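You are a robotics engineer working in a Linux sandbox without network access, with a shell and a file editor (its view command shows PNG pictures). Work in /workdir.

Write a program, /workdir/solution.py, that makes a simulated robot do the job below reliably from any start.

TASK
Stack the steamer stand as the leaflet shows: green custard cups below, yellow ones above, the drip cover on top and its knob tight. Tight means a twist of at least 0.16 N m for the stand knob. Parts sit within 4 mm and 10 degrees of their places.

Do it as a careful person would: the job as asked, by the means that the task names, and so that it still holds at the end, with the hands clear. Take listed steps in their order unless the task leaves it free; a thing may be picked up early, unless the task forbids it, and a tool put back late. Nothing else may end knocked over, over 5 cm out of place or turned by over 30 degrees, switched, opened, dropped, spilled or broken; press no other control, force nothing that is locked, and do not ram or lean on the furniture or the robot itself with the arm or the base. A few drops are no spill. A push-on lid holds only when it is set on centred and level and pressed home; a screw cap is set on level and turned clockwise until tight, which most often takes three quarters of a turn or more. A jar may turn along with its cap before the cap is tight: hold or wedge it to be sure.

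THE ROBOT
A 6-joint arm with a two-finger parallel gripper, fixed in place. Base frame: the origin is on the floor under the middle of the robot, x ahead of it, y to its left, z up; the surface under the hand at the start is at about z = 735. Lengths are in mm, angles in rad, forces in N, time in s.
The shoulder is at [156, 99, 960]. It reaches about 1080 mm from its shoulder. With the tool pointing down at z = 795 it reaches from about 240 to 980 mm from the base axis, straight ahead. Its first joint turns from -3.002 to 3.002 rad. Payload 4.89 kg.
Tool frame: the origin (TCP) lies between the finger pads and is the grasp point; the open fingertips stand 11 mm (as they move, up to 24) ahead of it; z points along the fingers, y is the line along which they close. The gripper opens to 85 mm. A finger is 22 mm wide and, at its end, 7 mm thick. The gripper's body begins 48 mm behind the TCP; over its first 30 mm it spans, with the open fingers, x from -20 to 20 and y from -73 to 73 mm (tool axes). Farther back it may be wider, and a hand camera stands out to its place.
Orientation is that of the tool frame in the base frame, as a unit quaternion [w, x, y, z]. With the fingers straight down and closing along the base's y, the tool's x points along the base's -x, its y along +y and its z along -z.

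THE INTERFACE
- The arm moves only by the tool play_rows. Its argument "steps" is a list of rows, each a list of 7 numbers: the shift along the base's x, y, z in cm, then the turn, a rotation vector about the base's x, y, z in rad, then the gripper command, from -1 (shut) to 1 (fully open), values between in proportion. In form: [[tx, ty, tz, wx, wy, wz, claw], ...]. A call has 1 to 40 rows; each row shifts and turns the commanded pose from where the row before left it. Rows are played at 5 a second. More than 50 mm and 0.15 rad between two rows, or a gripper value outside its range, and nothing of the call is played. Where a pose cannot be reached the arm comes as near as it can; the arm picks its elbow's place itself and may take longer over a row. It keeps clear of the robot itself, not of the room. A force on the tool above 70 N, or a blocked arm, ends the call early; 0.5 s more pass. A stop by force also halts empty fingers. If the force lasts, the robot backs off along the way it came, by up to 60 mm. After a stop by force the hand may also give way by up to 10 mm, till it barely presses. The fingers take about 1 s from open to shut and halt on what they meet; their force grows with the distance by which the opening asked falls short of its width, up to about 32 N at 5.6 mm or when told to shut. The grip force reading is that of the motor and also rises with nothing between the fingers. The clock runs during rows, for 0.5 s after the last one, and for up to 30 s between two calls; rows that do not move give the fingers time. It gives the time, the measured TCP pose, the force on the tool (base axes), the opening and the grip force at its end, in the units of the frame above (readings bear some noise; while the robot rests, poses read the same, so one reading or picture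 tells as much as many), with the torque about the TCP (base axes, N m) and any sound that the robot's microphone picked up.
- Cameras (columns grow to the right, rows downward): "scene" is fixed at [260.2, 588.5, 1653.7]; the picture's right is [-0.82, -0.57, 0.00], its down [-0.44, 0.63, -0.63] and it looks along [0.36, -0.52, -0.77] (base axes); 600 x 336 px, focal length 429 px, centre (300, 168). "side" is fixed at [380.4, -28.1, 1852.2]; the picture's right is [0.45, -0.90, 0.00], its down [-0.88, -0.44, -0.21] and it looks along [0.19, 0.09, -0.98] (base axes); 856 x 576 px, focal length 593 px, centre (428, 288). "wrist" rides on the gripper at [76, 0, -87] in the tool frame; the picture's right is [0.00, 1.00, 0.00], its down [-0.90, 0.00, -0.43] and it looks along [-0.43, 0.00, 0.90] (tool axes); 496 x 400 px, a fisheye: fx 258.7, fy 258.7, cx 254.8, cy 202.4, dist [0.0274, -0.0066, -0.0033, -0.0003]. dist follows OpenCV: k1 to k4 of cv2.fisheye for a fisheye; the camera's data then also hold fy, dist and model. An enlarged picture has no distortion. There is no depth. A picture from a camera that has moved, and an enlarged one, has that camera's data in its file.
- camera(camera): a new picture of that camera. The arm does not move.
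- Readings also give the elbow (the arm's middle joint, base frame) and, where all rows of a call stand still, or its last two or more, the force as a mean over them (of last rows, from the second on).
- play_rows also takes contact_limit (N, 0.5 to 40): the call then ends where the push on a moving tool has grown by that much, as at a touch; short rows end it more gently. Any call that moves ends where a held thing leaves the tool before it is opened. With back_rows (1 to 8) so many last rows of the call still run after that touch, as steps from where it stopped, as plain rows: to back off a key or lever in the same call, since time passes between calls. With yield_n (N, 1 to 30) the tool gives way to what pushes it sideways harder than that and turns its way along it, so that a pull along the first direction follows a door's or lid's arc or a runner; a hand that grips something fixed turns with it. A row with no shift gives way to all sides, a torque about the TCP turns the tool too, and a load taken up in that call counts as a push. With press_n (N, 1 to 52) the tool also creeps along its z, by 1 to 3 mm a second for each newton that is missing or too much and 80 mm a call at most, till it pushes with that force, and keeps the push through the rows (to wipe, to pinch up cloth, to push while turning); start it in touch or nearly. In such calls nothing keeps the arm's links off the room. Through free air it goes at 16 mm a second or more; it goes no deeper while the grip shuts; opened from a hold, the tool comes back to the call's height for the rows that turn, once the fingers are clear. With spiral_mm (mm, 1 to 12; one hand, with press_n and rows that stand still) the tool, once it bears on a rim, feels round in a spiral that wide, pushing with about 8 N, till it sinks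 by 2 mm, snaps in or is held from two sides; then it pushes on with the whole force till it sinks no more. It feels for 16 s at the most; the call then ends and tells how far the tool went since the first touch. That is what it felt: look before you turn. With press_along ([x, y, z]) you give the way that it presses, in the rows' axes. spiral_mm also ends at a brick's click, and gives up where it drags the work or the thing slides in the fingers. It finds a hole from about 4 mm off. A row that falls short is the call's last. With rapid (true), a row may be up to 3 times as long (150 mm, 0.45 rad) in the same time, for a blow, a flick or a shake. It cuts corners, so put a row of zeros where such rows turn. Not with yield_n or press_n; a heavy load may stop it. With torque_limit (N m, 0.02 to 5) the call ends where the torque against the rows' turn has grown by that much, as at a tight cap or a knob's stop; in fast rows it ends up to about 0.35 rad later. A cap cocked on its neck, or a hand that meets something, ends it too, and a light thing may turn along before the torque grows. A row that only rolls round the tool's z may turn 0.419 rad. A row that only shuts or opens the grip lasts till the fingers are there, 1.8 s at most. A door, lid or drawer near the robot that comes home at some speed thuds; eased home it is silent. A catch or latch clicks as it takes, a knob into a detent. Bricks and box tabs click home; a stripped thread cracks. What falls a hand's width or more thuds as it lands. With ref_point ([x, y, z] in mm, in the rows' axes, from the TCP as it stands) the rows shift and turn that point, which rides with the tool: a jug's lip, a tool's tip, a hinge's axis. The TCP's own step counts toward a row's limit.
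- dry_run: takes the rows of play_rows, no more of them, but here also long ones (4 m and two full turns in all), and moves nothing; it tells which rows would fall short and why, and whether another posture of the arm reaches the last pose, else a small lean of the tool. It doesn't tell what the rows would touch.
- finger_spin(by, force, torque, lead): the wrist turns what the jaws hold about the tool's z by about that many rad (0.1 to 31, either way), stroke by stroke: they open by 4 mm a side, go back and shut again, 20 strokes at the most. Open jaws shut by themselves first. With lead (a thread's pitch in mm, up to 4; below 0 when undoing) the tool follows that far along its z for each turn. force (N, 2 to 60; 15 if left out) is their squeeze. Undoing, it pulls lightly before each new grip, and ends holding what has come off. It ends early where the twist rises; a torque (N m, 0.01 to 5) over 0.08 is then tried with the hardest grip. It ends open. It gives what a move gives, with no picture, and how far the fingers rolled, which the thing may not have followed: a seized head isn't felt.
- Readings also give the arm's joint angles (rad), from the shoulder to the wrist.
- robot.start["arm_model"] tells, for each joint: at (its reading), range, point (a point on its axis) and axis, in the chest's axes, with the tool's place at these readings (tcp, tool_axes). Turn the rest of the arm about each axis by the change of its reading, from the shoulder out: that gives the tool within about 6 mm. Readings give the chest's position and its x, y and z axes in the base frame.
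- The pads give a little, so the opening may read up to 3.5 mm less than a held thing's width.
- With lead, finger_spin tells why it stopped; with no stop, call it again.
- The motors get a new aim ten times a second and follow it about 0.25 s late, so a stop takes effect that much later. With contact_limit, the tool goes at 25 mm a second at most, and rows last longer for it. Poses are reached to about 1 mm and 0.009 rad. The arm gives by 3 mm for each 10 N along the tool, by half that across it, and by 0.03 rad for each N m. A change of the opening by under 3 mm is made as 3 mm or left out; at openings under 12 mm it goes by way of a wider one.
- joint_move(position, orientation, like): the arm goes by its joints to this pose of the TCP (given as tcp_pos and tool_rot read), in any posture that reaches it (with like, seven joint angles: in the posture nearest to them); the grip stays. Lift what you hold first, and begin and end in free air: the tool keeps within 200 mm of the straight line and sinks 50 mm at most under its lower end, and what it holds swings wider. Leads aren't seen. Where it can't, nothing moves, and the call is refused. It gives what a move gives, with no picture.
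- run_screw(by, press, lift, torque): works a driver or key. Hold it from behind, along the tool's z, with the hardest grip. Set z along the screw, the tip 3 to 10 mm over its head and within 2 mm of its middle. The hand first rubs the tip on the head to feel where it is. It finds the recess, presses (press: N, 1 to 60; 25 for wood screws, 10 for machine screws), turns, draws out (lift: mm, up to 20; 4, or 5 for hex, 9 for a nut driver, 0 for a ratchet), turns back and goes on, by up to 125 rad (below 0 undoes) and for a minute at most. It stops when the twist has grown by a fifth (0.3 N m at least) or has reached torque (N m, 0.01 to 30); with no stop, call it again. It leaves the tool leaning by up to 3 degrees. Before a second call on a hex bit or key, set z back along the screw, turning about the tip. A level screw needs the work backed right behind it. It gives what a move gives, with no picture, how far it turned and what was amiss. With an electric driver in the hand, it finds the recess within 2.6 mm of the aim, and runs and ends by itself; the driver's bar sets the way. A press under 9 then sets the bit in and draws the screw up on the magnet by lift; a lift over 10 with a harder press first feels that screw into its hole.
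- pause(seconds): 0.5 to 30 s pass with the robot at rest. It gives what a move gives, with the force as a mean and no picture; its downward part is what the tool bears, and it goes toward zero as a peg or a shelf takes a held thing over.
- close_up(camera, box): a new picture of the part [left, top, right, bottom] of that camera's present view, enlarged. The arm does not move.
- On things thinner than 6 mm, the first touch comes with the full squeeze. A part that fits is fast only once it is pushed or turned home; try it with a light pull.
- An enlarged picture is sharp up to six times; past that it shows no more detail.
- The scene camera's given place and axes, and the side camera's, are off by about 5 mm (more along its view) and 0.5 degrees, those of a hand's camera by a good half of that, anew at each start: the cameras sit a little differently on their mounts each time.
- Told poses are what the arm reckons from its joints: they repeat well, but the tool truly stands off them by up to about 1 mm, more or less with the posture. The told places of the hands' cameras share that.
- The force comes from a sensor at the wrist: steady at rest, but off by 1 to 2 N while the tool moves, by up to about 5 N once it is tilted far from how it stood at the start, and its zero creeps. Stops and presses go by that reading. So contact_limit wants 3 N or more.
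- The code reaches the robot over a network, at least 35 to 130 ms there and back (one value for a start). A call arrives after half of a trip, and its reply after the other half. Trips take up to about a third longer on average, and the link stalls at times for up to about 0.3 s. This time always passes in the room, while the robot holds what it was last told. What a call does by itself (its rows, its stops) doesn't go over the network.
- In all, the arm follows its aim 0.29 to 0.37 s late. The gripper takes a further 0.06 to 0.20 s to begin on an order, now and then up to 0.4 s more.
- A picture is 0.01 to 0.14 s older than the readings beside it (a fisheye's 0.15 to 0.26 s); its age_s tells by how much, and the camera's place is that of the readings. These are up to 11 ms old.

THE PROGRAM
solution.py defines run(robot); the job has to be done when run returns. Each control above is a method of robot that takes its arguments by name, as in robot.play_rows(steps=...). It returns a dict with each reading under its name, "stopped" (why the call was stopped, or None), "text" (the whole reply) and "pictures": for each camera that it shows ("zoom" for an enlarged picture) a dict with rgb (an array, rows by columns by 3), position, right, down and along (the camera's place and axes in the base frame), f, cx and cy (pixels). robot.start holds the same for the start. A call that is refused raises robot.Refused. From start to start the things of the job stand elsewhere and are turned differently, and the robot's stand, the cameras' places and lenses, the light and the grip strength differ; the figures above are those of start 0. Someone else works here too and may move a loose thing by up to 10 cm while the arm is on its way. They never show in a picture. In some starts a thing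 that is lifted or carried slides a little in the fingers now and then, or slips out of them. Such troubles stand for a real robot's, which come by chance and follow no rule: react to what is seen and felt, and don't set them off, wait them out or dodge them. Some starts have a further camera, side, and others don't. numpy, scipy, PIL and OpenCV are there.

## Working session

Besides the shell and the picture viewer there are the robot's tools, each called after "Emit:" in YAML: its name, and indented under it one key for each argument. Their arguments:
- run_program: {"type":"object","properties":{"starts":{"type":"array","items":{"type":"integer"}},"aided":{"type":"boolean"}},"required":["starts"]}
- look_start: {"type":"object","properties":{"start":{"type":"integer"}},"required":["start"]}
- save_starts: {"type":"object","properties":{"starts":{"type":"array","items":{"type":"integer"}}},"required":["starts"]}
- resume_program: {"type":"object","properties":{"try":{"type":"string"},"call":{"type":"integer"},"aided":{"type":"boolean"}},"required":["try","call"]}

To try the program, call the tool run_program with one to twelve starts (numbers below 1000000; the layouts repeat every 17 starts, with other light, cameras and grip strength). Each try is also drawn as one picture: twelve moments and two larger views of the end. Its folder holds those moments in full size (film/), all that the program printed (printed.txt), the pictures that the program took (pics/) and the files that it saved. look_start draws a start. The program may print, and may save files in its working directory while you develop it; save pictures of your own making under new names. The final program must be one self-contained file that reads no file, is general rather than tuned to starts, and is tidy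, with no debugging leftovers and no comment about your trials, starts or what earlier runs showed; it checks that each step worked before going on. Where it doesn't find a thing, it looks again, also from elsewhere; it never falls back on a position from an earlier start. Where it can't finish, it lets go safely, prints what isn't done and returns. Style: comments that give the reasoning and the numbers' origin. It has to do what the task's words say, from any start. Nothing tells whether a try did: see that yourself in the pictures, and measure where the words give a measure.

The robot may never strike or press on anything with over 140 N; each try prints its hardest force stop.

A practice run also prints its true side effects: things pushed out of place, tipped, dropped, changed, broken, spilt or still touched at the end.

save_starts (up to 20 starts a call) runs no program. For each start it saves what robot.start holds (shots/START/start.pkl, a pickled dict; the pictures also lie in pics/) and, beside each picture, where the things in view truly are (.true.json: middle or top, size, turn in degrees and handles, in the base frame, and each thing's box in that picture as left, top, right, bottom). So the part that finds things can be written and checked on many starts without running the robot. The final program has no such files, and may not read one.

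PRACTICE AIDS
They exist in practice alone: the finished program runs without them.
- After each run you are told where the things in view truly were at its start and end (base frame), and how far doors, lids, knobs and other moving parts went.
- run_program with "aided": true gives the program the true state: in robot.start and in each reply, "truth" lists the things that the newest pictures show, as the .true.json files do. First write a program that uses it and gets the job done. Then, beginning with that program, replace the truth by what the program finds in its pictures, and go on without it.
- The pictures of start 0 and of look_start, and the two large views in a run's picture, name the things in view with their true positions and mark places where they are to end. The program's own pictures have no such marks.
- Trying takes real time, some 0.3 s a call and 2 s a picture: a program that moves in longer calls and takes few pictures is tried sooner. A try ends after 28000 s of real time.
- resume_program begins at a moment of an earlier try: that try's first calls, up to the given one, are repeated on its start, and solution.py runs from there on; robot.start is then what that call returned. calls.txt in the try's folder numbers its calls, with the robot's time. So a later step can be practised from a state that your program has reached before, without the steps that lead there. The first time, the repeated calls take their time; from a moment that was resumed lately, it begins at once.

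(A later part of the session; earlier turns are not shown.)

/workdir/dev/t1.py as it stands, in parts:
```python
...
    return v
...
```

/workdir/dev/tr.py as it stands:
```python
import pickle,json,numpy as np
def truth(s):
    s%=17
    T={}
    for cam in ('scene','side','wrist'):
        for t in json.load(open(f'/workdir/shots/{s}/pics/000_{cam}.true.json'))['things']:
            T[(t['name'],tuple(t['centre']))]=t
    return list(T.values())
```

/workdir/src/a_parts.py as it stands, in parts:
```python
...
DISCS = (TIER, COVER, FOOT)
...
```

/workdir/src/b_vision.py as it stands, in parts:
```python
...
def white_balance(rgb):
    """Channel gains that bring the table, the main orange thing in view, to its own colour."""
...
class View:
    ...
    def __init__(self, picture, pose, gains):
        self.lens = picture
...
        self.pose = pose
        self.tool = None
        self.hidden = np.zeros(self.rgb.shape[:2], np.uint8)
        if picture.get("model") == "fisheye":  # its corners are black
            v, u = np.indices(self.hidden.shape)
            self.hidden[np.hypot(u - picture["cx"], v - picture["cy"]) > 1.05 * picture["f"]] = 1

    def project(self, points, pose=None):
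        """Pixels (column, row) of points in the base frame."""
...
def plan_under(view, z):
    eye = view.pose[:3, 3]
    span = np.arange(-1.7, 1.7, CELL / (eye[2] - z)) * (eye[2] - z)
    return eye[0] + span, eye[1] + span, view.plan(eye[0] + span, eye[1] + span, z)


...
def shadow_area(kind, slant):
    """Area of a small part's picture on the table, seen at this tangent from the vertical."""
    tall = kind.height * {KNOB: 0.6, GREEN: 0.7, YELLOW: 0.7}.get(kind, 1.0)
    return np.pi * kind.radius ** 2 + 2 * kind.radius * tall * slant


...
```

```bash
        points, normals = model(view, kind, posed(x))
        pixels = view.project(apply(posed(x), points))
        shown = view.shows(pixels)
        if shown.sum() < 12:
            return Fit(start, 0.0, points[:0], pixels[:0], normals[:0])
        edges, found = search_edges(view, image, pixels[shown], normals[shown], span * scale)
        points, normals, edges = points[shown][found], normals[shown][found], edges[found]

        def misses(x):
            return ((view.project(apply(posed(x), points)) - edges) * normals).sum(1) / scale

        # Neighbouring edge points err alike, so all together count as 20 good to 0.1 mm.
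        trust = 20 / 0.1 ** 2 / shown.sum()
        slopes = np.array([misses(x + 1e-3 * d) - misses(x) for d in np.eye(6)]).T / 1e-3
        for _ in range(5):
            miss = misses(x)
            weighted = slopes.T * trust / (1 + (miss / (0.3 * span)) ** 2) ** 2
            x = x - np.linalg.solve(weighted @ slopes + np.eye(6), weighted @ miss + x)
    on = abs(misses(x)) < near
    return Fit(posed(x), on.sum() / shown.sum(), points[on], edges[on], normals[on])


def fit_post(view, foot):
    """The post, whose place is known from the foot and whose turn is tried all round."""
    fits = [fit_pose(view, POST, upright(foot[:2, 3], foot[2, 3], yaw),
                     (0.7, 0.7, 0.5, 0, 0, 0.2), 1.5) for yaw in np.radians(np.arange(0, 90, 10))]
    return max(fits, key=lambda fit: fit.quality)


def solve_mount(shots, table):
    """Correction of the hand camera's told pose, from one tier seen with several turns of the hand.

    An error of the mount turns with the hand while the tier stays, which tells the two apart."""
    first = shots[0][1].pose
    tier = upright(first[:2, 3], table, yaw_of(first))
    # Mount: as the robot's data sheet has it. Tier: flat on the table, whose height is known.
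    spread = np.array([3, 3, 3, 0.006, 0.006, 0.006, 10, 10, 0.2, 0.003, 0.003, 0.1])

    def misses(x):
        mount, shift = (pose_of(v[:3], v[3:]) for v in np.split(x * spread, 2))
        parts = [x]
        for view, fit in shots:
            pixels = view.project(apply(tier @ shift, fit.points), view.pose @ mount)
            miss = ((pixels - fit.edges) * fit.normals).sum(1) / view.pixels_per_mm(tier[:3, 3])
            parts.append(miss / 0.1 * np.sqrt(20 / len(miss)))
        return np.concatenate(parts)

    result = least_squares(misses, np.zeros(12))
    x = result.x * spread
    error = np.sqrt(np.sum(result.fun[12:] ** 2) / (20 * len(shots))) * 0.1
    return pose_of(x[:3], x[3:6]), error
E
cat > dev/t1.py <<'E'
import sys,glob,time; sys.path.insert(0,'/workdir/dev')
from tr import *
exec(open('/workdir/src/a_parts.py').read()+open('/workdir/src/b_vision.py').read())
NM={'steamer stand foot':FOOT,'short spacer':SHORT,'long spacer':LONG,'cup tier':TIER,'drip cover':COVER,'stand knob':KNOB,'green custard cup':GREEN,'yellow custard cup':YELLOW}
d0=pickle.load(open('/workdir/shots/0/start.pkl','rb'))
TOLD=inverse(pose_of(d0['tcp_pos'],(0,np.pi,0)))@camera_pose(d0['pictures']['wrist'])
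def mk(p,gains,mount=np.eye(4),opening=85,hand=True):
    v=View(p,camera_pose(p)@mount,gains)
    if hand: v.hide_hand(camera_pose(p)@inverse(TOLD),opening)
    return v
def L(f): return pickle.load(open(f+'.pkl','rb'))['pic']
def show(v):
    c=v.colours(); im=np.zeros(v.rgb.shape,np.uint8)
    for k,col in dict(wood=(40,70,120),black=(255,0,0),red=(0,0,255),green=(0,255,0),yellow=(0,255,255),steel=(200,200,200)).items(): im[c[k]]=col
    o=v.rgb[...,::-1].clip(0,255).astype(np.uint8).copy(); o[v.hidden>0]=o[v.hidden>0]//2+np.uint8([100,0,100]); return np.vstack([o,im])
if __name__=='__main__':
  ims=[]
  for d in sorted(glob.glob('/workdir/runs/006_*')):
    s=int(d.split('start')[1]); T=truth(s); gains=white_balance(L(d+'/sv1')['rgb'])
    cnt=np.zeros(16,int); bad=[]; err=[]; t0=time.time()
    xs=np.arange(-300,1300,6.); ys=np.arange(-1200,1200,6.); W=0; S=0
    for n in ['scene','sv0','sv1','sv2']+[f.split('/')[-1][:-4] for f in glob.glob(d+'/*_f.pkl')]:
        p=L(d+'/'+n); v=mk(p,gains if n!='scene' else white_balance(p['rgb']),hand=n!='scene')
        if n[0]=='s' and n[1]!='s':
            pl=v.plan(xs,ys,735); W=W|pl['wood']; S=S|pl['seen']
        if n=='scene': continue
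        if s in(4,12) and n in('sv2','gc_f'): ims.append(show(v))
        for q in find_parts(v,735)[0]:
            D=[apart(q.xy,t['centre']) for t in T]; i=int(np.argmin(D))
            if D[i]<15 and NM[T[i]['name']] is q.kind:
                cnt[i]+=n[:2]=='sv'; err.append(D[i])
            else: bad.append((n,q.kind.name,np.round(q.xy).tolist(),round(q.slant,1),T[i]['name'][:9],round(D[i])))
    t1=time.time(); lf=find_leaflet(xs,ys,W>0,S>0,735)
    print(s,np.round(gains,2),'missed',[(T[i]['name'],T[i]['centre'][:2]) for i in range(16) if cnt[i]==0],'bad',bad,'err',np.round(np.percentile(err,[50,100]),1),'leaf',None if lf is None else (lf[:2,3],round(np.degrees(yaw_of(lf)))),'%.1f %.1f'%(t1-t0,time.time()-t1))
  cv2.imwrite('/workdir/v/m.png',np.hstack(ims))
E
python3 dev/t1.py
```

```text
1 [1.07 1.   1.03] missed [('short spacer', [630.0, 395.0]), ('yellow custard cup', [238.0, 548.0]), ('yellow custard cup', [450.0, 880.0]), ('yellow custard cup', [916.0, 305.0]), ('yellow custard cup', [718.0, 146.0]), ('short spacer', [833.0, 250.0]), ('stand knob', [461.0, 215.0])] bad [('sv1', 'foot', [816.0, 401.0], np.float64(1.1), 'drip cove', 15), ('sv1', 'short spacer', [462.0, 210.0], np.float64(0.4), 'stand kno', 5), ('sv2', 'foot', [831.0, 402.0], np.float64(1.0), 'drip cove', 12), ('sv2', 'short spacer', [459.0, 216.0], np.float64(0.2), 'stand kno', 2), ('kn_f', 'short spacer', [462.0, 216.0], np.float64(0.3), 'stand kno', 2)] err [ 2.7 10.3] leaf (array([768., 678.]), -45) 1.2 4.1
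10 [1.1  1.   0.96] missed [('short spacer', [901.0, 327.0]), ('yellow custard cup', [463.0, 537.0]), ('yellow custard cup', [229.0, 520.0]), ('yellow custard cup', [582.0, 255.0]), ('yellow custard cup', [965.0, 358.0]), ('short spacer', [830.0, 156.0]), ('stand knob', [774.0, 180.0])] bad [('sv0', 'foot', [754.0, 385.0], np.float64(1.4), 'drip cove', 29), ('sv1', 'foot', [764.0, 378.0], np.float64(0.9), 'drip cove', 19), ('sv1', 'short spacer', [774.0, 180.0], np.float64(1.0), 'stand kno', 0), ('sv2', 'foot', [321.0, 367.0], np.float64(0.8), 'cup tier', 19), ('sv2', 'short spacer', [776.0, 180.0], np.float64(0.6), 'stand kno', 2), ('kn_f', 'short spacer', [778.0, 180.0], np.float64(0.3), 'stand kno', 4), ('ss_f', 'short spacer', [777.0, 181.0], np.float64(0.2), 'stand kno', 3), ('gc_f', 'short spacer', [776.0, 179.0], np.float64(1.0), 'stand kno', 2), ('dc_f', 'foot', [573.0, 646.0], np.float64(1.1), 'cup tier', 22), ('dc_f', 'short spacer', [776.0, 180.0], np.float64(0.6), 'stand kno', 2)] err [3.5 9.6] leaf (array([774., 630.]), -45) 1.4 4.0
11 [1.02 1.   1.05] missed [('short spacer', [855.0, -124.0]), ('green custard cup', [861.0, 223.0]), ('yellow custard cup', [517.0, 316.0]), ('yellow custard cup', [522.0, 231.0]), ('yellow custard cup', [616.0, -390.0]), ('yellow custard cup', [828.0, -351.0]), ('short spacer', [716.0, -326.0]), ('stand knob', [550.0, -538.0])] bad [('sv0', 'short spacer', [553.0, -539.0], np.float64(0.7), 'stand kno', 3), ('sv1', 'short spacer', [555.0, -531.0], np.float64(1.3), 'stand kno', 8), ('sv2', 'foot', [438.0, 65.0], np.float64(0.4), 'cup tier', 18), ('ls_f', 'short spacer', [550.0, -536.0], np.float64(1.2), 'stand kno', 2), ('kn_f', 'short spacer', [552.0, -540.0], np.float64(0.3), 'stand kno', 3), ('yc_f', 'foot', [436.0, 67.0], np.float64(0.4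), 'cup tier', 18), ('ss_f', 'short spacer', [554.0, -538.0], np.float64(0.9), 'stand kno', 4), ('ss_f', 'knob', [666.0, -770.0], np.float64(1.7), 'stand kno', 260), ('dc_f', 'short spacer', [556.0, -531.0], np.float64(1.3), 'stand kno', 9)] err [ 3.7 13.4] leaf (array([888., -96.]), -90) 1.4 3.9
12 [1.02 1.   1.04] missed [('short spacer', [711.0, 610.0]), ('long spacer', [929.0, 175.0]), ('yellow custard cup', [403.0, 528.0]), ('yellow custard cup', [469.0, 501.0]), ('yellow custard cup', [597.0, 374.0]), ('yellow custard cup', [873.0, 69.0]), ('short spacer', [729.0, 176.0]), ('stand knob', [616.0, 270.0])] bad [('sv0', 'short spacer', [615.0, 276.0], np.float64(0.7), 'stand kno', 6), ('sv1', 'short spacer', [618.0, 273.0], np.float64(0.3), 'stand kno', 3), ('sv2', 'foot', [966.0, 325.0], np.float64(1.6), 'drip cove', 25), ('sv2', 'short spacer', [617.0, 271.0], np.float64(0.8), 'stand kno', 1), ('kn_f', 'foot', [371.0, 391.0], np.float64(0.8), 'cup tier', 13), ('kn_f', 'short spacer', [617.0, 273.0], np.float64(0.3), 'stand kno', 3), ('yc_f', 'short spacer', [618.0, 270.0], np.float64(1.1), 'stand kno', 2), ('ss_f', 'short spacer', [613.0, 276.0], np.float64(0.4), 'stand kno', 7)] err [3.1 6.2] leaf (array([774., 630.]), -45) 1.2 4.0
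13 [1.08 1.   1.02] missed [('short spacer', [659.0, -724.0]), ('yellow custard cup', [652.0, 45.0]), ('yellow custard cup', [516.0, -51.0]), ('yellow custard cup', [799.0, -562.0]), ('yellow custard cup', [751.0, -471.0]), ('short spacer', [349.0, -720.0]), ('stand knob', [532.0, -683.0])] bad [('sv0', 'short spacer', [533.0, -681.0], np.float64(0.9), 'stand kno', 2), ('sv1', 'foot', [661.0, -585.0], np.float64(0.9), 'drip cove', 17), ('sv1', 'short spacer', [530.0, -681.0], np.float64(1.0), 'stand kno', 2), ('sv2', 'foot', [665.0, -578.0], np.float64(1.4), 'drip cove', 24), ('ls_f', 'short spacer', [531.0, -683.0], np.float64(1.2), 'stand kno', 1), ('kn_f', 'short spacer', [534.0, -683.0], np.float64(0.3), 'stand kno', 2), ('ss_f', 'short spacer', [535.0, -683.0], np.float64(0.7), 'stand kno', 3)] err [ 2.9 11. ] leaf (array([ 894., -426.]), -93) 1.3 4.0
15 [1.07 1.   1.  ] missed [('short spacer', [696.0, -308.0]), ('cup tier', [392.0, 104.0]), ('green custard cup', [520.0, 374.0]), ('green custard cup', [608.0, 125.0]), ('green custard cup', [377.0, -278.0]), ('yellow custard cup', [850.0, 360.0]), ('yellow custard cup', [767.0, 32.0]), ('yellow custard cup', [487.0, -81.0]), ('yellow custard cup', [848.0, -409.0]), ('short spacer', [921.0, -231.0]), ('stand knob', [534.0, -329.0])] bad [('sv0', 'short spacer', [539.0, -324.0], np.float64(0.2), 'stand kno', 7), ('sv1', 'green cup', [516.0, 390.0], np.float64(1.1), 'green cus', 16), ('sv1', 'short spacer', [533.0, -328.0], np.float64(0.7), 'stand kno', 1), ('kn_f', 'short spacer', [538.0, -325.0], np.float64(0.3), 'stand kno', 6), ('yc_f', 'short spacer', [537.0, -328.0], np.float64(1.0), 'stand kno', 3), ('ss_f', 'short spacer', [530.0, -326.0], np.float64(0.4), 'stand kno', 5), ('gc_f', 'foot', [687.0, -163.0], np.float64(1.3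), 'drip cove', 18), ('gc_f', 'short spacer', [543.0, -326.0], np.float64(0.8), 'stand kno', 9), ('dc_f', 'short spacer', [532.0, -330.0], np.float64(0.7), 'stand kno', 2)] err [ 6.2 12.6] leaf (array([870.,  42.]), -90) 1.5 4.2
16 [1.08 1.   1.03] missed [('short spacer', [595.0, 608.0]), ('green custard cup', [387.0, 895.0]), ('green custard cup', [411.0, 227.0]), ('green custard cup', [480.0, 307.0]), ('yellow custard cup', [243.0, 806.0]), ('yellow custard cup', [157.0, 705.0]), ('yellow custard cup', [609.0, 211.0]), ('yellow custard cup', [403.0, 487.0]), ('short spacer', [719.0, 323.0]), ('stand knob', [489.0, 61.0])] bad [('sv0', 'foot', [614.0, 485.0], np.float64(1.3), 'drip cove', 32), ('sv2', 'short spacer', [489.0, 63.0], np.float64(0.3), 'stand kno', 2), ('kn_f', 'foot', [299.0, 321.0], np.float64(1.0), 'cup tier', 16), ('kn_f', 'short spacer', [491.0, 65.0], np.float64(0.3), 'stand kno', 5), ('yc_f', 'foot', [628.0, 475.0], np.float64(0.9), 'drip cove', 18), ('gc_f', 'short spacer', [489.0, 66.0], np.float64(0.6), 'stand kno', 5)] err [ 4.7 13.1] leaf (array([600., 714.]), -45) 1.5 4.2
23 [1.06 1.   1.  ] missed [('short spacer', [391.0, -226.0]), ('yellow custard cup', [410.0, -95.0]), ('yellow custard cup', [515.0, -130.0]), ('yellow custard cup', [644.0, -507.0]), ('yellow custard cup', [477.0, -249.0]), ('short spacer', [547.0, -481.0]), ('stand knob', [398.0, -332.0])] bad [('sv0', 'short spacer', [393.0, -333.0], np.float64(0.1), 'stand kno', 5), ('sv1', 'short spacer', [394.0, -336.0], np.float64(0.7), 'stand kno', 6), ('kn_f', 'foot', [665.0, -269.0], np.float64(1.1), 'drip cove', 14), ('kn_f', 'short spacer', [397.0, -336.0], np.float64(0.3), 'stand kno', 4), ('yc_f', 'short spacer', [397.0, -339.0], np.float64(0.9), 'stand kno', 7), ('ss_f', 'short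 spacer', [397.0, -336.0], np.float64(0.6), 'stand kno', 5), ('gc_f', 'drip cover', [630.0, -118.0], np.float64(1.3), 'steamer s', 18)] err [4.5 7.4] leaf (array([ 882., -108.]), -90) 1.4 4.1
24 [1.09 1.   1.01] missed [('short spacer', [460.0, 457.0]), ('yellow custard cup', [252.0, 663.0]), ('yellow custard cup', [304.0, 821.0]), ('yellow custard cup', [761.0, 228.0]), ('yellow custard cup', [814.0, 446.0]), ('short spacer', [371.0, 496.0]), ('stand knob', [440.0, 143.0])] bad [('sv1', 'short spacer', [441.0, 141.0], np.float64(0.5), 'stand kno', 2), ('sv2', 'short spacer', [437.0, 147.0], np.float64(0.2), 'stand kno', 5), ('ls_f', 'foot', [671.0, 350.0], np.float64(1.1), 'drip cove', 13), ('kn_f', 'short spacer', [444.0, 146.0], np.float64(0.3), 'stand kno', 5), ('gc_f', 'drip cover', [399.0, 324.0], np.float64(0.6), 'steamer s', 11), ('dc_f', 'foot', [472.0, 663.0], np.float64(1.2), 'cup tier', 13)] err [ 4.4 13.7] leaf (array([630., 678.]), -39) 1.5 4.1
4 [1.09 1.   1.01] missed [('short spacer', [369.0, 519.0]), ('green custard cup', [470.0, 222.0]), ('yellow custard cup', [348.0, 962.0]), ('yellow custard cup', [464.0, 482.0]), ('yellow custard cup', [877.0, 465.0]), ('short spacer', [509.0, 348.0]), ('stand knob', [448.0, 401.0])] bad [('sv0', 'short spacer', [458.0, 396.0], np.float64(0.8), 'stand kno', 11), ('sv1', 'short spacer', [452.0, 397.0], np.float64(0.2), 'stand kno', 6), ('sv2', 'short spacer', [445.0, 401.0], np.float64(0.6), 'stand kno', 3), ('ls_f', 'short spacer', [448.0, 403.0], np.float64(0.5), 'stand kno', 2), ('kn_f', 'foot', [683.0, 515.0], np.float64(1.1), 'drip cove', 13), ('kn_f', 'short spacer', [451.0, 399.0], np.float64(0.3), 'stand kno', 3), ('yc_f', 'foot', [391.0, 736.0], np.float64(1.1), 'cup tier', 16), ('yc_f', 'short spacer', [450.0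, 396.0], np.float64(0.2), 'stand kno', 6), ('ss_f', 'short spacer', [447.0, 402.0], np.float64(0.3), 'stand kno', 1), ('gc_f', 'short spacer', [448.0, 403.0], np.float64(0.8), 'stand kno', 2)] err [ 4.4 11.3] leaf (array([588., 804.]), -42) 1.5 4.2
5 [1.13 1.   0.97] missed [('short spacer', [485.0, 412.0]), ('green custard cup', [352.0, 960.0]), ('green custard cup', [179.0, 472.0]), ('green custard cup', [521.0, 354.0]), ('yellow custard cup', [211.0, 760.0]), ('yellow custard cup', [342.0, 823.0]), ('yellow custard cup', [692.0, 285.0]), ('yellow custard cup', [764.0, 210.0]), ('short spacer', [644.0, 444.0]), ('stand knob', [587.0, 391.0])] bad [('sv1', 'short spacer', [589.0, 389.0], np.float64(0.7), 'stand kno', 3), ('sv2', 'short spacer', [588.0, 393.0], np.float64(0.5), 'stand kno', 2), ('ls_f', 'short spacer', [592.0, 389.0], np.float64(0.8), 'stand kno', 5), ('kn_f', 'short spacer', [589.0, 391.0], np.float64(0.3), 'stand kno', 2), ('yc_f', 'short spacer', [585.0, 395.0], np.float64(0.5), 'stand kno', 5), ('ss_f', 'short spacer', [591.0, 391.0], np.float64(0.6), 'stand kno', 4)] err [2.9 7.1] leaf (array([660., 774.]), -45) 1.4 4.2
8 [1.11 1.   1.  ] missed [('short spacer', [551.0, 337.0]), ('yellow custard cup', [231.0, 663.0]), ('yellow custard cup', [99.0, 664.0]), ('yellow custard cup', [380.0, 261.0]), ('yellow custard cup', [707.0, 169.0]), ('stand knob', [837.0, 253.0])] bad [('sv0', 'short spacer', [847.0, 259.0], np.float64(0.8), 'stand kno', 11), ('sv1', 'short spacer', [846.0, 255.0], np.float64(1.1), 'stand kno', 9), ('kn_f', 'short spacer', [842.0, 257.0], np.float64(0.3), 'stand kno', 7), ('dc_f', 'short spacer', [848.0, 253.0], np.float64(1.0), 'stand kno', 11)] err [ 3.8 11.4] leaf (array([750., 564.]), -45) 1.4 4.1
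```

View /workdir/v/m.png

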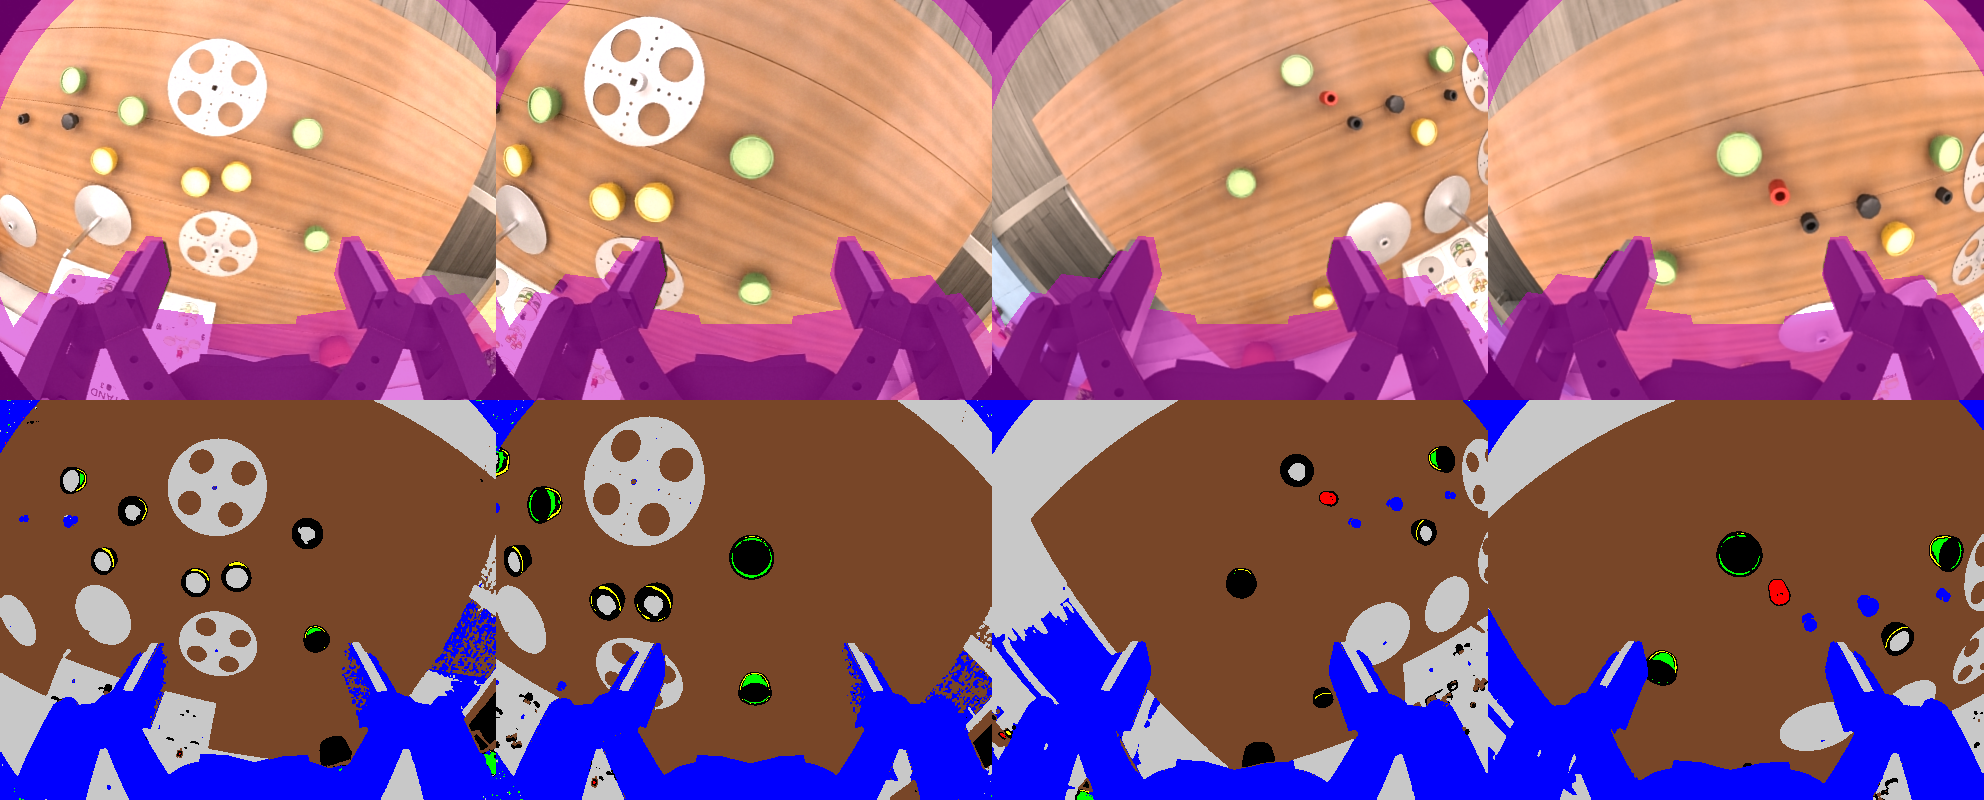

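```bash
cd /workdir; python3 - <<'E'
import re
s=open('src/b_vision.py').read()
s=s.replace('''        self.rgb = picture["rgb"].astype(np.float32) * np.float32(gains)
''','''        # Clipped again after the gains, so that what is burnt out stays white.
        self.rgb = np.minimum(picture["rgb"] * np.float32(gains / min(gains)), 255)
''')
open('src/b_vision.py','w').write(s)
E
cat > /tmp/a.py <<'E'
import sys; sys.path.insert(0,'/workdir/dev')
from t1 import *
R={}
for d in sorted(glob.glob('/workdir/runs/006_*')):
    s=int(d.split('start')[1]); T=truth(s); gains=white_balance(L(d+'/sv1')['rgb'])
    for n in ['sv0','sv1','sv2']+[f.split('/')[-1][:-4] for f in glob.glob(d+'/*_f.pkl')]:
        v=mk(L(d+'/'+n),gains); xs,ys,pl=plan_under(v,735); eye=v.pose[:3,3]
        m=cv2.morphologyEx(np.uint8(pl['seen']&~pl['wood']),cv2.MORPH_OPEN,np.ones((3,3),np.uint8)); N,lab=cv2.connectedComponents(m)
        r,g,b=(cv2.GaussianBlur(v.rgb,(0,0),0.6)+4).transpose(2,0,1); A=np.log(g/r)-np.log(.7); B=np.log(b/g)-np.log(101/140)
        for t in T:
            k=NM[t['name']]
            if k in DISCS: continue
            c=np.array(t['centre'],float); q=eye[:2]+(c[:2]-eye[:2])*(eye[2]-735)/(eye[2]-c[2]); i,j=int((q[1]-ys[0])/2),int((q[0]-xs[0])/2)
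            if not(0<=i<len(ys) and 0<=j<len(xs)) or lab[i,j]==0: continue
            P=lab==lab[i,j]
            if P.sum()*4>6000 or pl['seen'][cv2.dilate(np.uint8(P),np.ones((5,5)))>0].mean()<.99: continue
            sl=np.linalg.norm(q-eye[:2])/(eye[2]-735); sh=1-.6*k.height/(eye[2]-735)
            rr,cc=np.nonzero(P); uv=v.project(np.c_[xs[cc],ys[rr],np.full(len(rr),735)]).round().astype(int); a,b_=A[uv[:,1],uv[:,0]],B[uv[:,1],uv[:,0]]
            R.setdefault(k.name,[]).append([sl,P.sum()*4*sh**2/shadow_area(k,sl),np.percentile(a,90),np.percentile(a-b_,80),(a>.39).mean(),((a-b_>.25)&(a>.05)).mean(),pl['black'][P].mean(),pl['red'][P].mean()])
np.set_printoptions(precision=2,suppress=True,linewidth=200)
for k,v in R.items():
    v=np.array(v); print(k,len(v),'cols: slant, area ratio, a90, a-b 80, frac green, frac tinted, black, red'); print(np.percentile(v,[0,5,50,95,100],axis=0)); print(' ratio vs slant',np.polyfit(v[:,0],v[:,1],1))
E
python3 /tmp/a.py
```

```text
short spacer 114 cols: slant, area ratio, a90, a-b 80, frac green, frac tinted, black, red
[[ 0.17  0.18  0.19 -0.07  0.    0.    0.62  0.  ]
 [ 0.26  0.37  0.22 -0.06  0.    0.    0.98  0.  ]
 [ 0.69  0.56  0.24 -0.04  0.    0.    1.    0.  ]
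 [ 1.18  0.67  0.27 -0.02  0.    0.    1.    0.  ]
 [ 1.71  0.89  0.31  0.    0.    0.    1.    0.  ]]
 ratio vs slant [-0.03  0.56]
green cup 180 cols: slant, area ratio, a90, a-b 80, frac green, frac tinted, black, red
[[0.03 0.4  0.37 0.33 0.03 0.43 0.   0.  ]
 [0.2  0.99 0.4  0.38 0.18 0.51 0.   0.  ]
 [0.65 1.05 0.47 0.53 0.73 0.98 0.   0.  ]
 [1.24 1.12 0.52 0.69 0.85 0.99 0.   0.  ]
 [1.73 1.17 0.53 0.76 0.88 1.   0.01 0.  ]]
 ratio vs slant [-0.01  1.06]
long spacer 59 cols: slant, area ratio, a90, a-b 80, frac green, frac tinted, black, red
[[ 0.11  0.53 -0.35 -0.53  0.    0.    0.    0.44]
 [ 0.17  0.98 -0.32 -0.49  0.    0.    0.    0.54]
 [ 0.52  1.09 -0.28 -0.43  0.    0.    0.    0.74]
 [ 1.32  1.17 -0.22 -0.36  0.    0.    0.02  0.82]
 [ 1.71  1.2  -0.21 -0.35  0.    0.    0.04  0.83]]
 ratio vs slant [-0.11  1.15]
yellow cup 168 cols: slant, area ratio, a90, a-b 80, frac green, frac tinted, black, red
[[0.11 0.36 0.03 0.21 0.   0.02 0.   0.  ]
 [0.24 0.83 0.22 0.31 0.   0.22 0.   0.  ]
 [0.76 0.95 0.31 0.5  0.   0.49 0.   0.  ]
 [1.29 1.02 0.36 0.78 0.   0.95 0.   0.  ]
 [1.69 1.06 0.36 0.9  0.   0.99 0.   0.  ]]
 ratio vs slant [-0.05  0.97]
knob 63 cols: slant, area ratio, a90, a-b 80, frac green, frac tinted, black, red
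[[ 0.01  0.51  0.25 -0.06  0.    0.    0.61  0.  ]
 [ 0.14  0.52  0.25 -0.05  0.    0.    0.73  0.  ]
 [ 0.56  0.65  0.27 -0.04  0.    0.    0.99  0.  ]
 [ 1.11  0.73  0.28 -0.03  0.    0.    1.    0.  ]
 [ 1.28  0.86  0.28 -0.02  0.    0.    1.    0.  ]]
 ratio vs slant [-0.09  0.69]
```

```bash
cd /workdir && ls -la . src dev runs && cat src/a_parts.py
```

```text
.:
total 44
drwxr-xr-x  9 agent agent 4096 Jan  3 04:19 .
drwxr-xr-x 22 root  root  4096 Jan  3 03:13 ..
drwxr-xr-x  2 agent agent 4096 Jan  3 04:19 dev
drwxr-xr-x  2 agent agent 4096 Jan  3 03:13 pics
drwxr-xr-x 18 agent agent 4096 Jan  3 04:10 runs
drwxr-xr-x 19 agent agent 4096 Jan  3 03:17 shots
-rw-r--r--  1 agent agent 5494 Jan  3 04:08 solution.py
drwxr-xr-x  2 agent agent 4096 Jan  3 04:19 src
drwxr-xr-x  3 agent agent 4096 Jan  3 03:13 start0
drwxr-xr-x  2 agent agent 4096 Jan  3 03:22 v

dev:
total 48
drwxr-xr-x 2 agent agent 4096 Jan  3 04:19 .
drwxr-xr-x 9 agent agent 4096 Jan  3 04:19 ..
-rw-r--r-- 1 agent agent 1147 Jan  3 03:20 e1.py
-rw-r--r-- 1 agent agent 1715 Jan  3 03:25 e2.py
-rw-r--r-- 1 agent agent 3545 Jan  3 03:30 e3.py
-rw-r--r-- 1 agent agent 2654 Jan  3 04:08 e4.py
-rw-r--r-- 1 agent agent 4400 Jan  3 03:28 meas.py
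-rw-r--r-- 1 agent agent  565 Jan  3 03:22 mos.py
-rw-r--r-- 1 agent agent 2459 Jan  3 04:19 t1.py
-rw-r--r-- 1 agent agent  273 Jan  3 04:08 tr.py
-rw-r--r-- 1 agent agent 2840 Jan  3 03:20 xlib.py

runs:
total 72
drwxr-xr-x 18 agent agent 4096 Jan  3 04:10 .
drwxr-xr-x  9 agent agent 4096 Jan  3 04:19 ..
drwxr-xr-x  4 agent agent 4096 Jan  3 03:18 002_start0
drwxr-xr-x  4 agent agent 4096 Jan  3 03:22 003_start0
drwxr-xr-x  4 agent agent 4096 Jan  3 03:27 004_start0
drwxr-xr-x  4 agent agent 4096 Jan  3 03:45 005_start0
drwxr-xr-x  4 agent agent 4096 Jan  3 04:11 006_start1
drwxr-xr-x  4 agent agent 4096 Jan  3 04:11 006_start10
drwxr-xr-x  4 agent agent 4096 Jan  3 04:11 006_start11
drwxr-xr-x  4 agent agent 4096 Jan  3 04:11 006_start12
drwxr-xr-x  4 agent agent 4096 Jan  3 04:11 006_start13
drwxr-xr-x  4 agent agent 4096 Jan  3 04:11 006_start15
drwxr-xr-x  4 agent agent 4096 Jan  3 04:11 006_start16
drwxr-xr-x  4 agent agent 4096 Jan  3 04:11 006_start23
drwxr-xr-x  4 agent agent 4096 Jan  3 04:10 006_start24
drwxr-xr-x  4 agent agent 4096 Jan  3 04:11 006_start4
drwxr-xr-x  4 agent agent 4096 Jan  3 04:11 006_start5
drwxr-xr-x  4 agent agent 4096 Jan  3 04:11 006_start8

src:
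total 36
drwxr-xr-x 2 agent agent  4096 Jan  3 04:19 .
drwxr-xr-x 9 agent agent  4096 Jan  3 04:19 ..
-rw-r--r-- 1 agent agent  5960 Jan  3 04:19 a_parts.py
-rw-r--r-- 1 agent agent 20316 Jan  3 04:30 b_vision.py
"""Stack the steamer stand in the order of its leaflet and screw the knob tight.

The hand camera does the seeing. Wide pictures tell where the parts lie; in enlarged
ones a part's known outline is fitted to the edges, which gives its pose to a few tenths
of a millimetre. A part is measured on the table just before it is gripped, in the fingers
just before it is set, and on the stand afterwards.

Lengths are in mm and angles in rad. A pose is a 4 x 4 matrix in the base frame; a part's
own frame lies in the middle of its underside, with z up.
"""
from dataclasses import dataclass
from itertools import product

import cv2
import numpy as np
from scipy.ndimage import gaussian_filter1d, map_coordinates
from scipy.optimize import least_squares
from scipy.spatial.transform import Rotation


# ---------------------------------------------------------------------------- the parts
# All sizes of parts were measured in calibrated close-ups.

@dataclass(frozen=True)
class Kind:
    name: str
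    colour: str
    solids: tuple       # convex pieces, each as (radius, height) rings from the bottom up
    width: float = 0.0  # between the pads
    tips: float = 0.0   # height of the fingertips over the underside, when it is gripped

    @property
    def radius(self):
        return max(r for solid in self.solids for r, _ in solid)

    @property
    def height(self):
        return max(z for solid in self.solids for _, z in solid)


def tube(length):
    return (((10.3, 0), (11, 0.7), (11, length - 0.7), (10.3, length)),)


CUP_SOLIDS = (((18, 0), (20, 2), (20, 14)), ((23.5, 14), (24, 14.5), (24, 28.8), (23, 30)))
SHORT = Kind("short spacer", "black", tube(20), 22, 4)
LONG = Kind("long spacer", "red", tube(30), 22, 8)
GREEN = Kind("green cup", "green", CUP_SOLIDS, 48, 16.5)   # tips stay over the shoulder
YELLOW = Kind("yellow cup", "yellow", CUP_SOLIDS, 48, 16.5)
KNOB = Kind("knob", "black", (((10, 0), (10, 15)), ((15.7, 14.5), (15.7, 27), (14, 28.7))), 31, 12)
TIER = Kind("cup tier", "steel", (((80, 0), (80, 3)), ((12, 3), (12, 18))), 24, 5)
COVER = Kind("drip cover", "steel",
             (((80, 0), (80, 2.5), (50, 10), (13, 14)), ((13, 14), (13, 30))), 26, 16)
FOOT = Kind("foot", "steel", (((71.2, 0), (71.2, 8), (10, 14)),))
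POST = Kind("post", "post", (((5.7, 14), (5.7, 135), (3, 150.5)),))
CUPS = (GREEN, YELLOW)
DISCS = (TIER, COVER, FOOT)

POST_HALF = 4.0       # the post is square, and so is a tier's bore, with 0.3 mm of play a side
SHOULDER = 134.7      # here the square ends and the round, threaded stub begins
POST_TOP = 150.5
HOLE_CIRCLE = 50.0    # the cups' holes lie on the diagonals of the square
HOLE_RADIUS = 20.9

# The leaflet's steps, each with the height of the part's underside over the table: the sum
# of what lies below it. Cups hang by their shoulder; the cover's rim hangs below its hub.
STEPS = ([(SHORT, 14), (TIER, 34)] + [(GREEN, 23)] * 4 + [(LONG, 52), (TIER, 82)]
         + [(YELLOW, 71)] * 4 + [(SHORT, 100), (COVER, 108), (KNOB, 138)])

# The leaflet is an A3 board that leans back on a prop.
LEAFLET_HALF, LEAFLET_HEIGHT, LEAFLET_DEPTH, LEAFLET_LEAN = 212.0, 275.0, 165.0, 0.49


# ---------------------------------------------------------------------------- geometry

def pose_of(position=(0, 0, 0), turn=(0, 0, 0)):
    pose = np.eye(4)
    pose[:3, :3] = Rotation.from_rotvec(turn).as_matrix()
    pose[:3, 3] = position
    return pose


def upright(xy, z, yaw=0.0):
    return pose_of((xy[0], xy[1], z), (0, 0, yaw))


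def raised(pose, by):
    return pose_of((0, 0, by)) @ pose


def apply(pose, points):
    return np.asarray(points, float) @ pose[:3, :3].T + pose[:3, 3]


def inverse(pose):
    return np.linalg.inv(pose)


def wrap(angle, period=2 * np.pi):
    return (angle + period / 2) % period - period / 2


def heading(angle):
    return np.array([np.cos(angle), np.sin(angle)])


def yaw_of(pose):
    """Turn about the vertical, read from the y axis: a hand leans about that axis only."""
    return np.arctan2(-pose[0, 1], pose[1, 1])


def lean_of(pose):
    return np.arccos(min(1.0, abs(pose[2, 2])))


def apart(a, b):
    return float(np.hypot(a[0] - b[0], a[1] - b[1]))


def ring(radius, z, count, centre=(0, 0)):
    """Points of a level circle, anticlockwise."""
    a = np.arange(count) * 2 * np.pi / count
    return np.c_[centre[0] + radius * np.cos(a), centre[1] + radius * np.sin(a), np.full(count, z)]


def solid_points(solid, count=48):
    return np.vstack([ring(r, z, count) for r, z in solid])


def box_points(low, high, pitch):
    """A lattice over the faces of a box."""
    axes = [np.linspace(a, b, 2 + int(abs(b - a) / pitch)) for a, b in zip(low, high)]
    points = np.array(list(product(*axes)))
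    return points[((points == low) | (points == high)).any(1)]


# ---------------------------------------------------------------------------- the hand's shape

PALM = 48.0  # the gripper's body begins so far behind the TCP


def tips_ahead(opening):
    """How far the fingertips stand ahead of the TCP; measured by touching the table."""
    return float(np.interp(opening, [22, 32, 48, 60, 85], [24.2, 23.3, 21.3, 18.5, 10.7]))


def finger_boxes(opening):
    """Boxes (low corner, high corner; tool frame) round the pads, fingers, links and palm."""
    half, tip = opening / 2, tips_ahead(opening)
    left = [((-11.5, half, tip - 38), (11.5, half + 8, tip)),
            ((-8, half + 7, tip - 45), (8, half + 16, tip - 8)),
            ((-19.5, half - 1, tip - 62), (19.5, half + 24, tip - 40)),
            ((-20, 13, -80), (20, min(73, half + 52), tip - 52))]
    right = [((a[0], -b[1], a[2]), (b[0], -a[1], b[2])) for a, b in left]
    return left + right + [((-20, -40, -80), (20, 40, -PALM))]


# Farther back, as the fixed cameras show them: the camera, its bracket and a plug.
BACK_BOXES = [((58, -18, -112), (98, 18, -70)), ((35, -15, -150), (80, 15, -100)),
              ((-62, -16, -150), (-35, 16, -105))]
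BODY_RADIUS = 41.0
```

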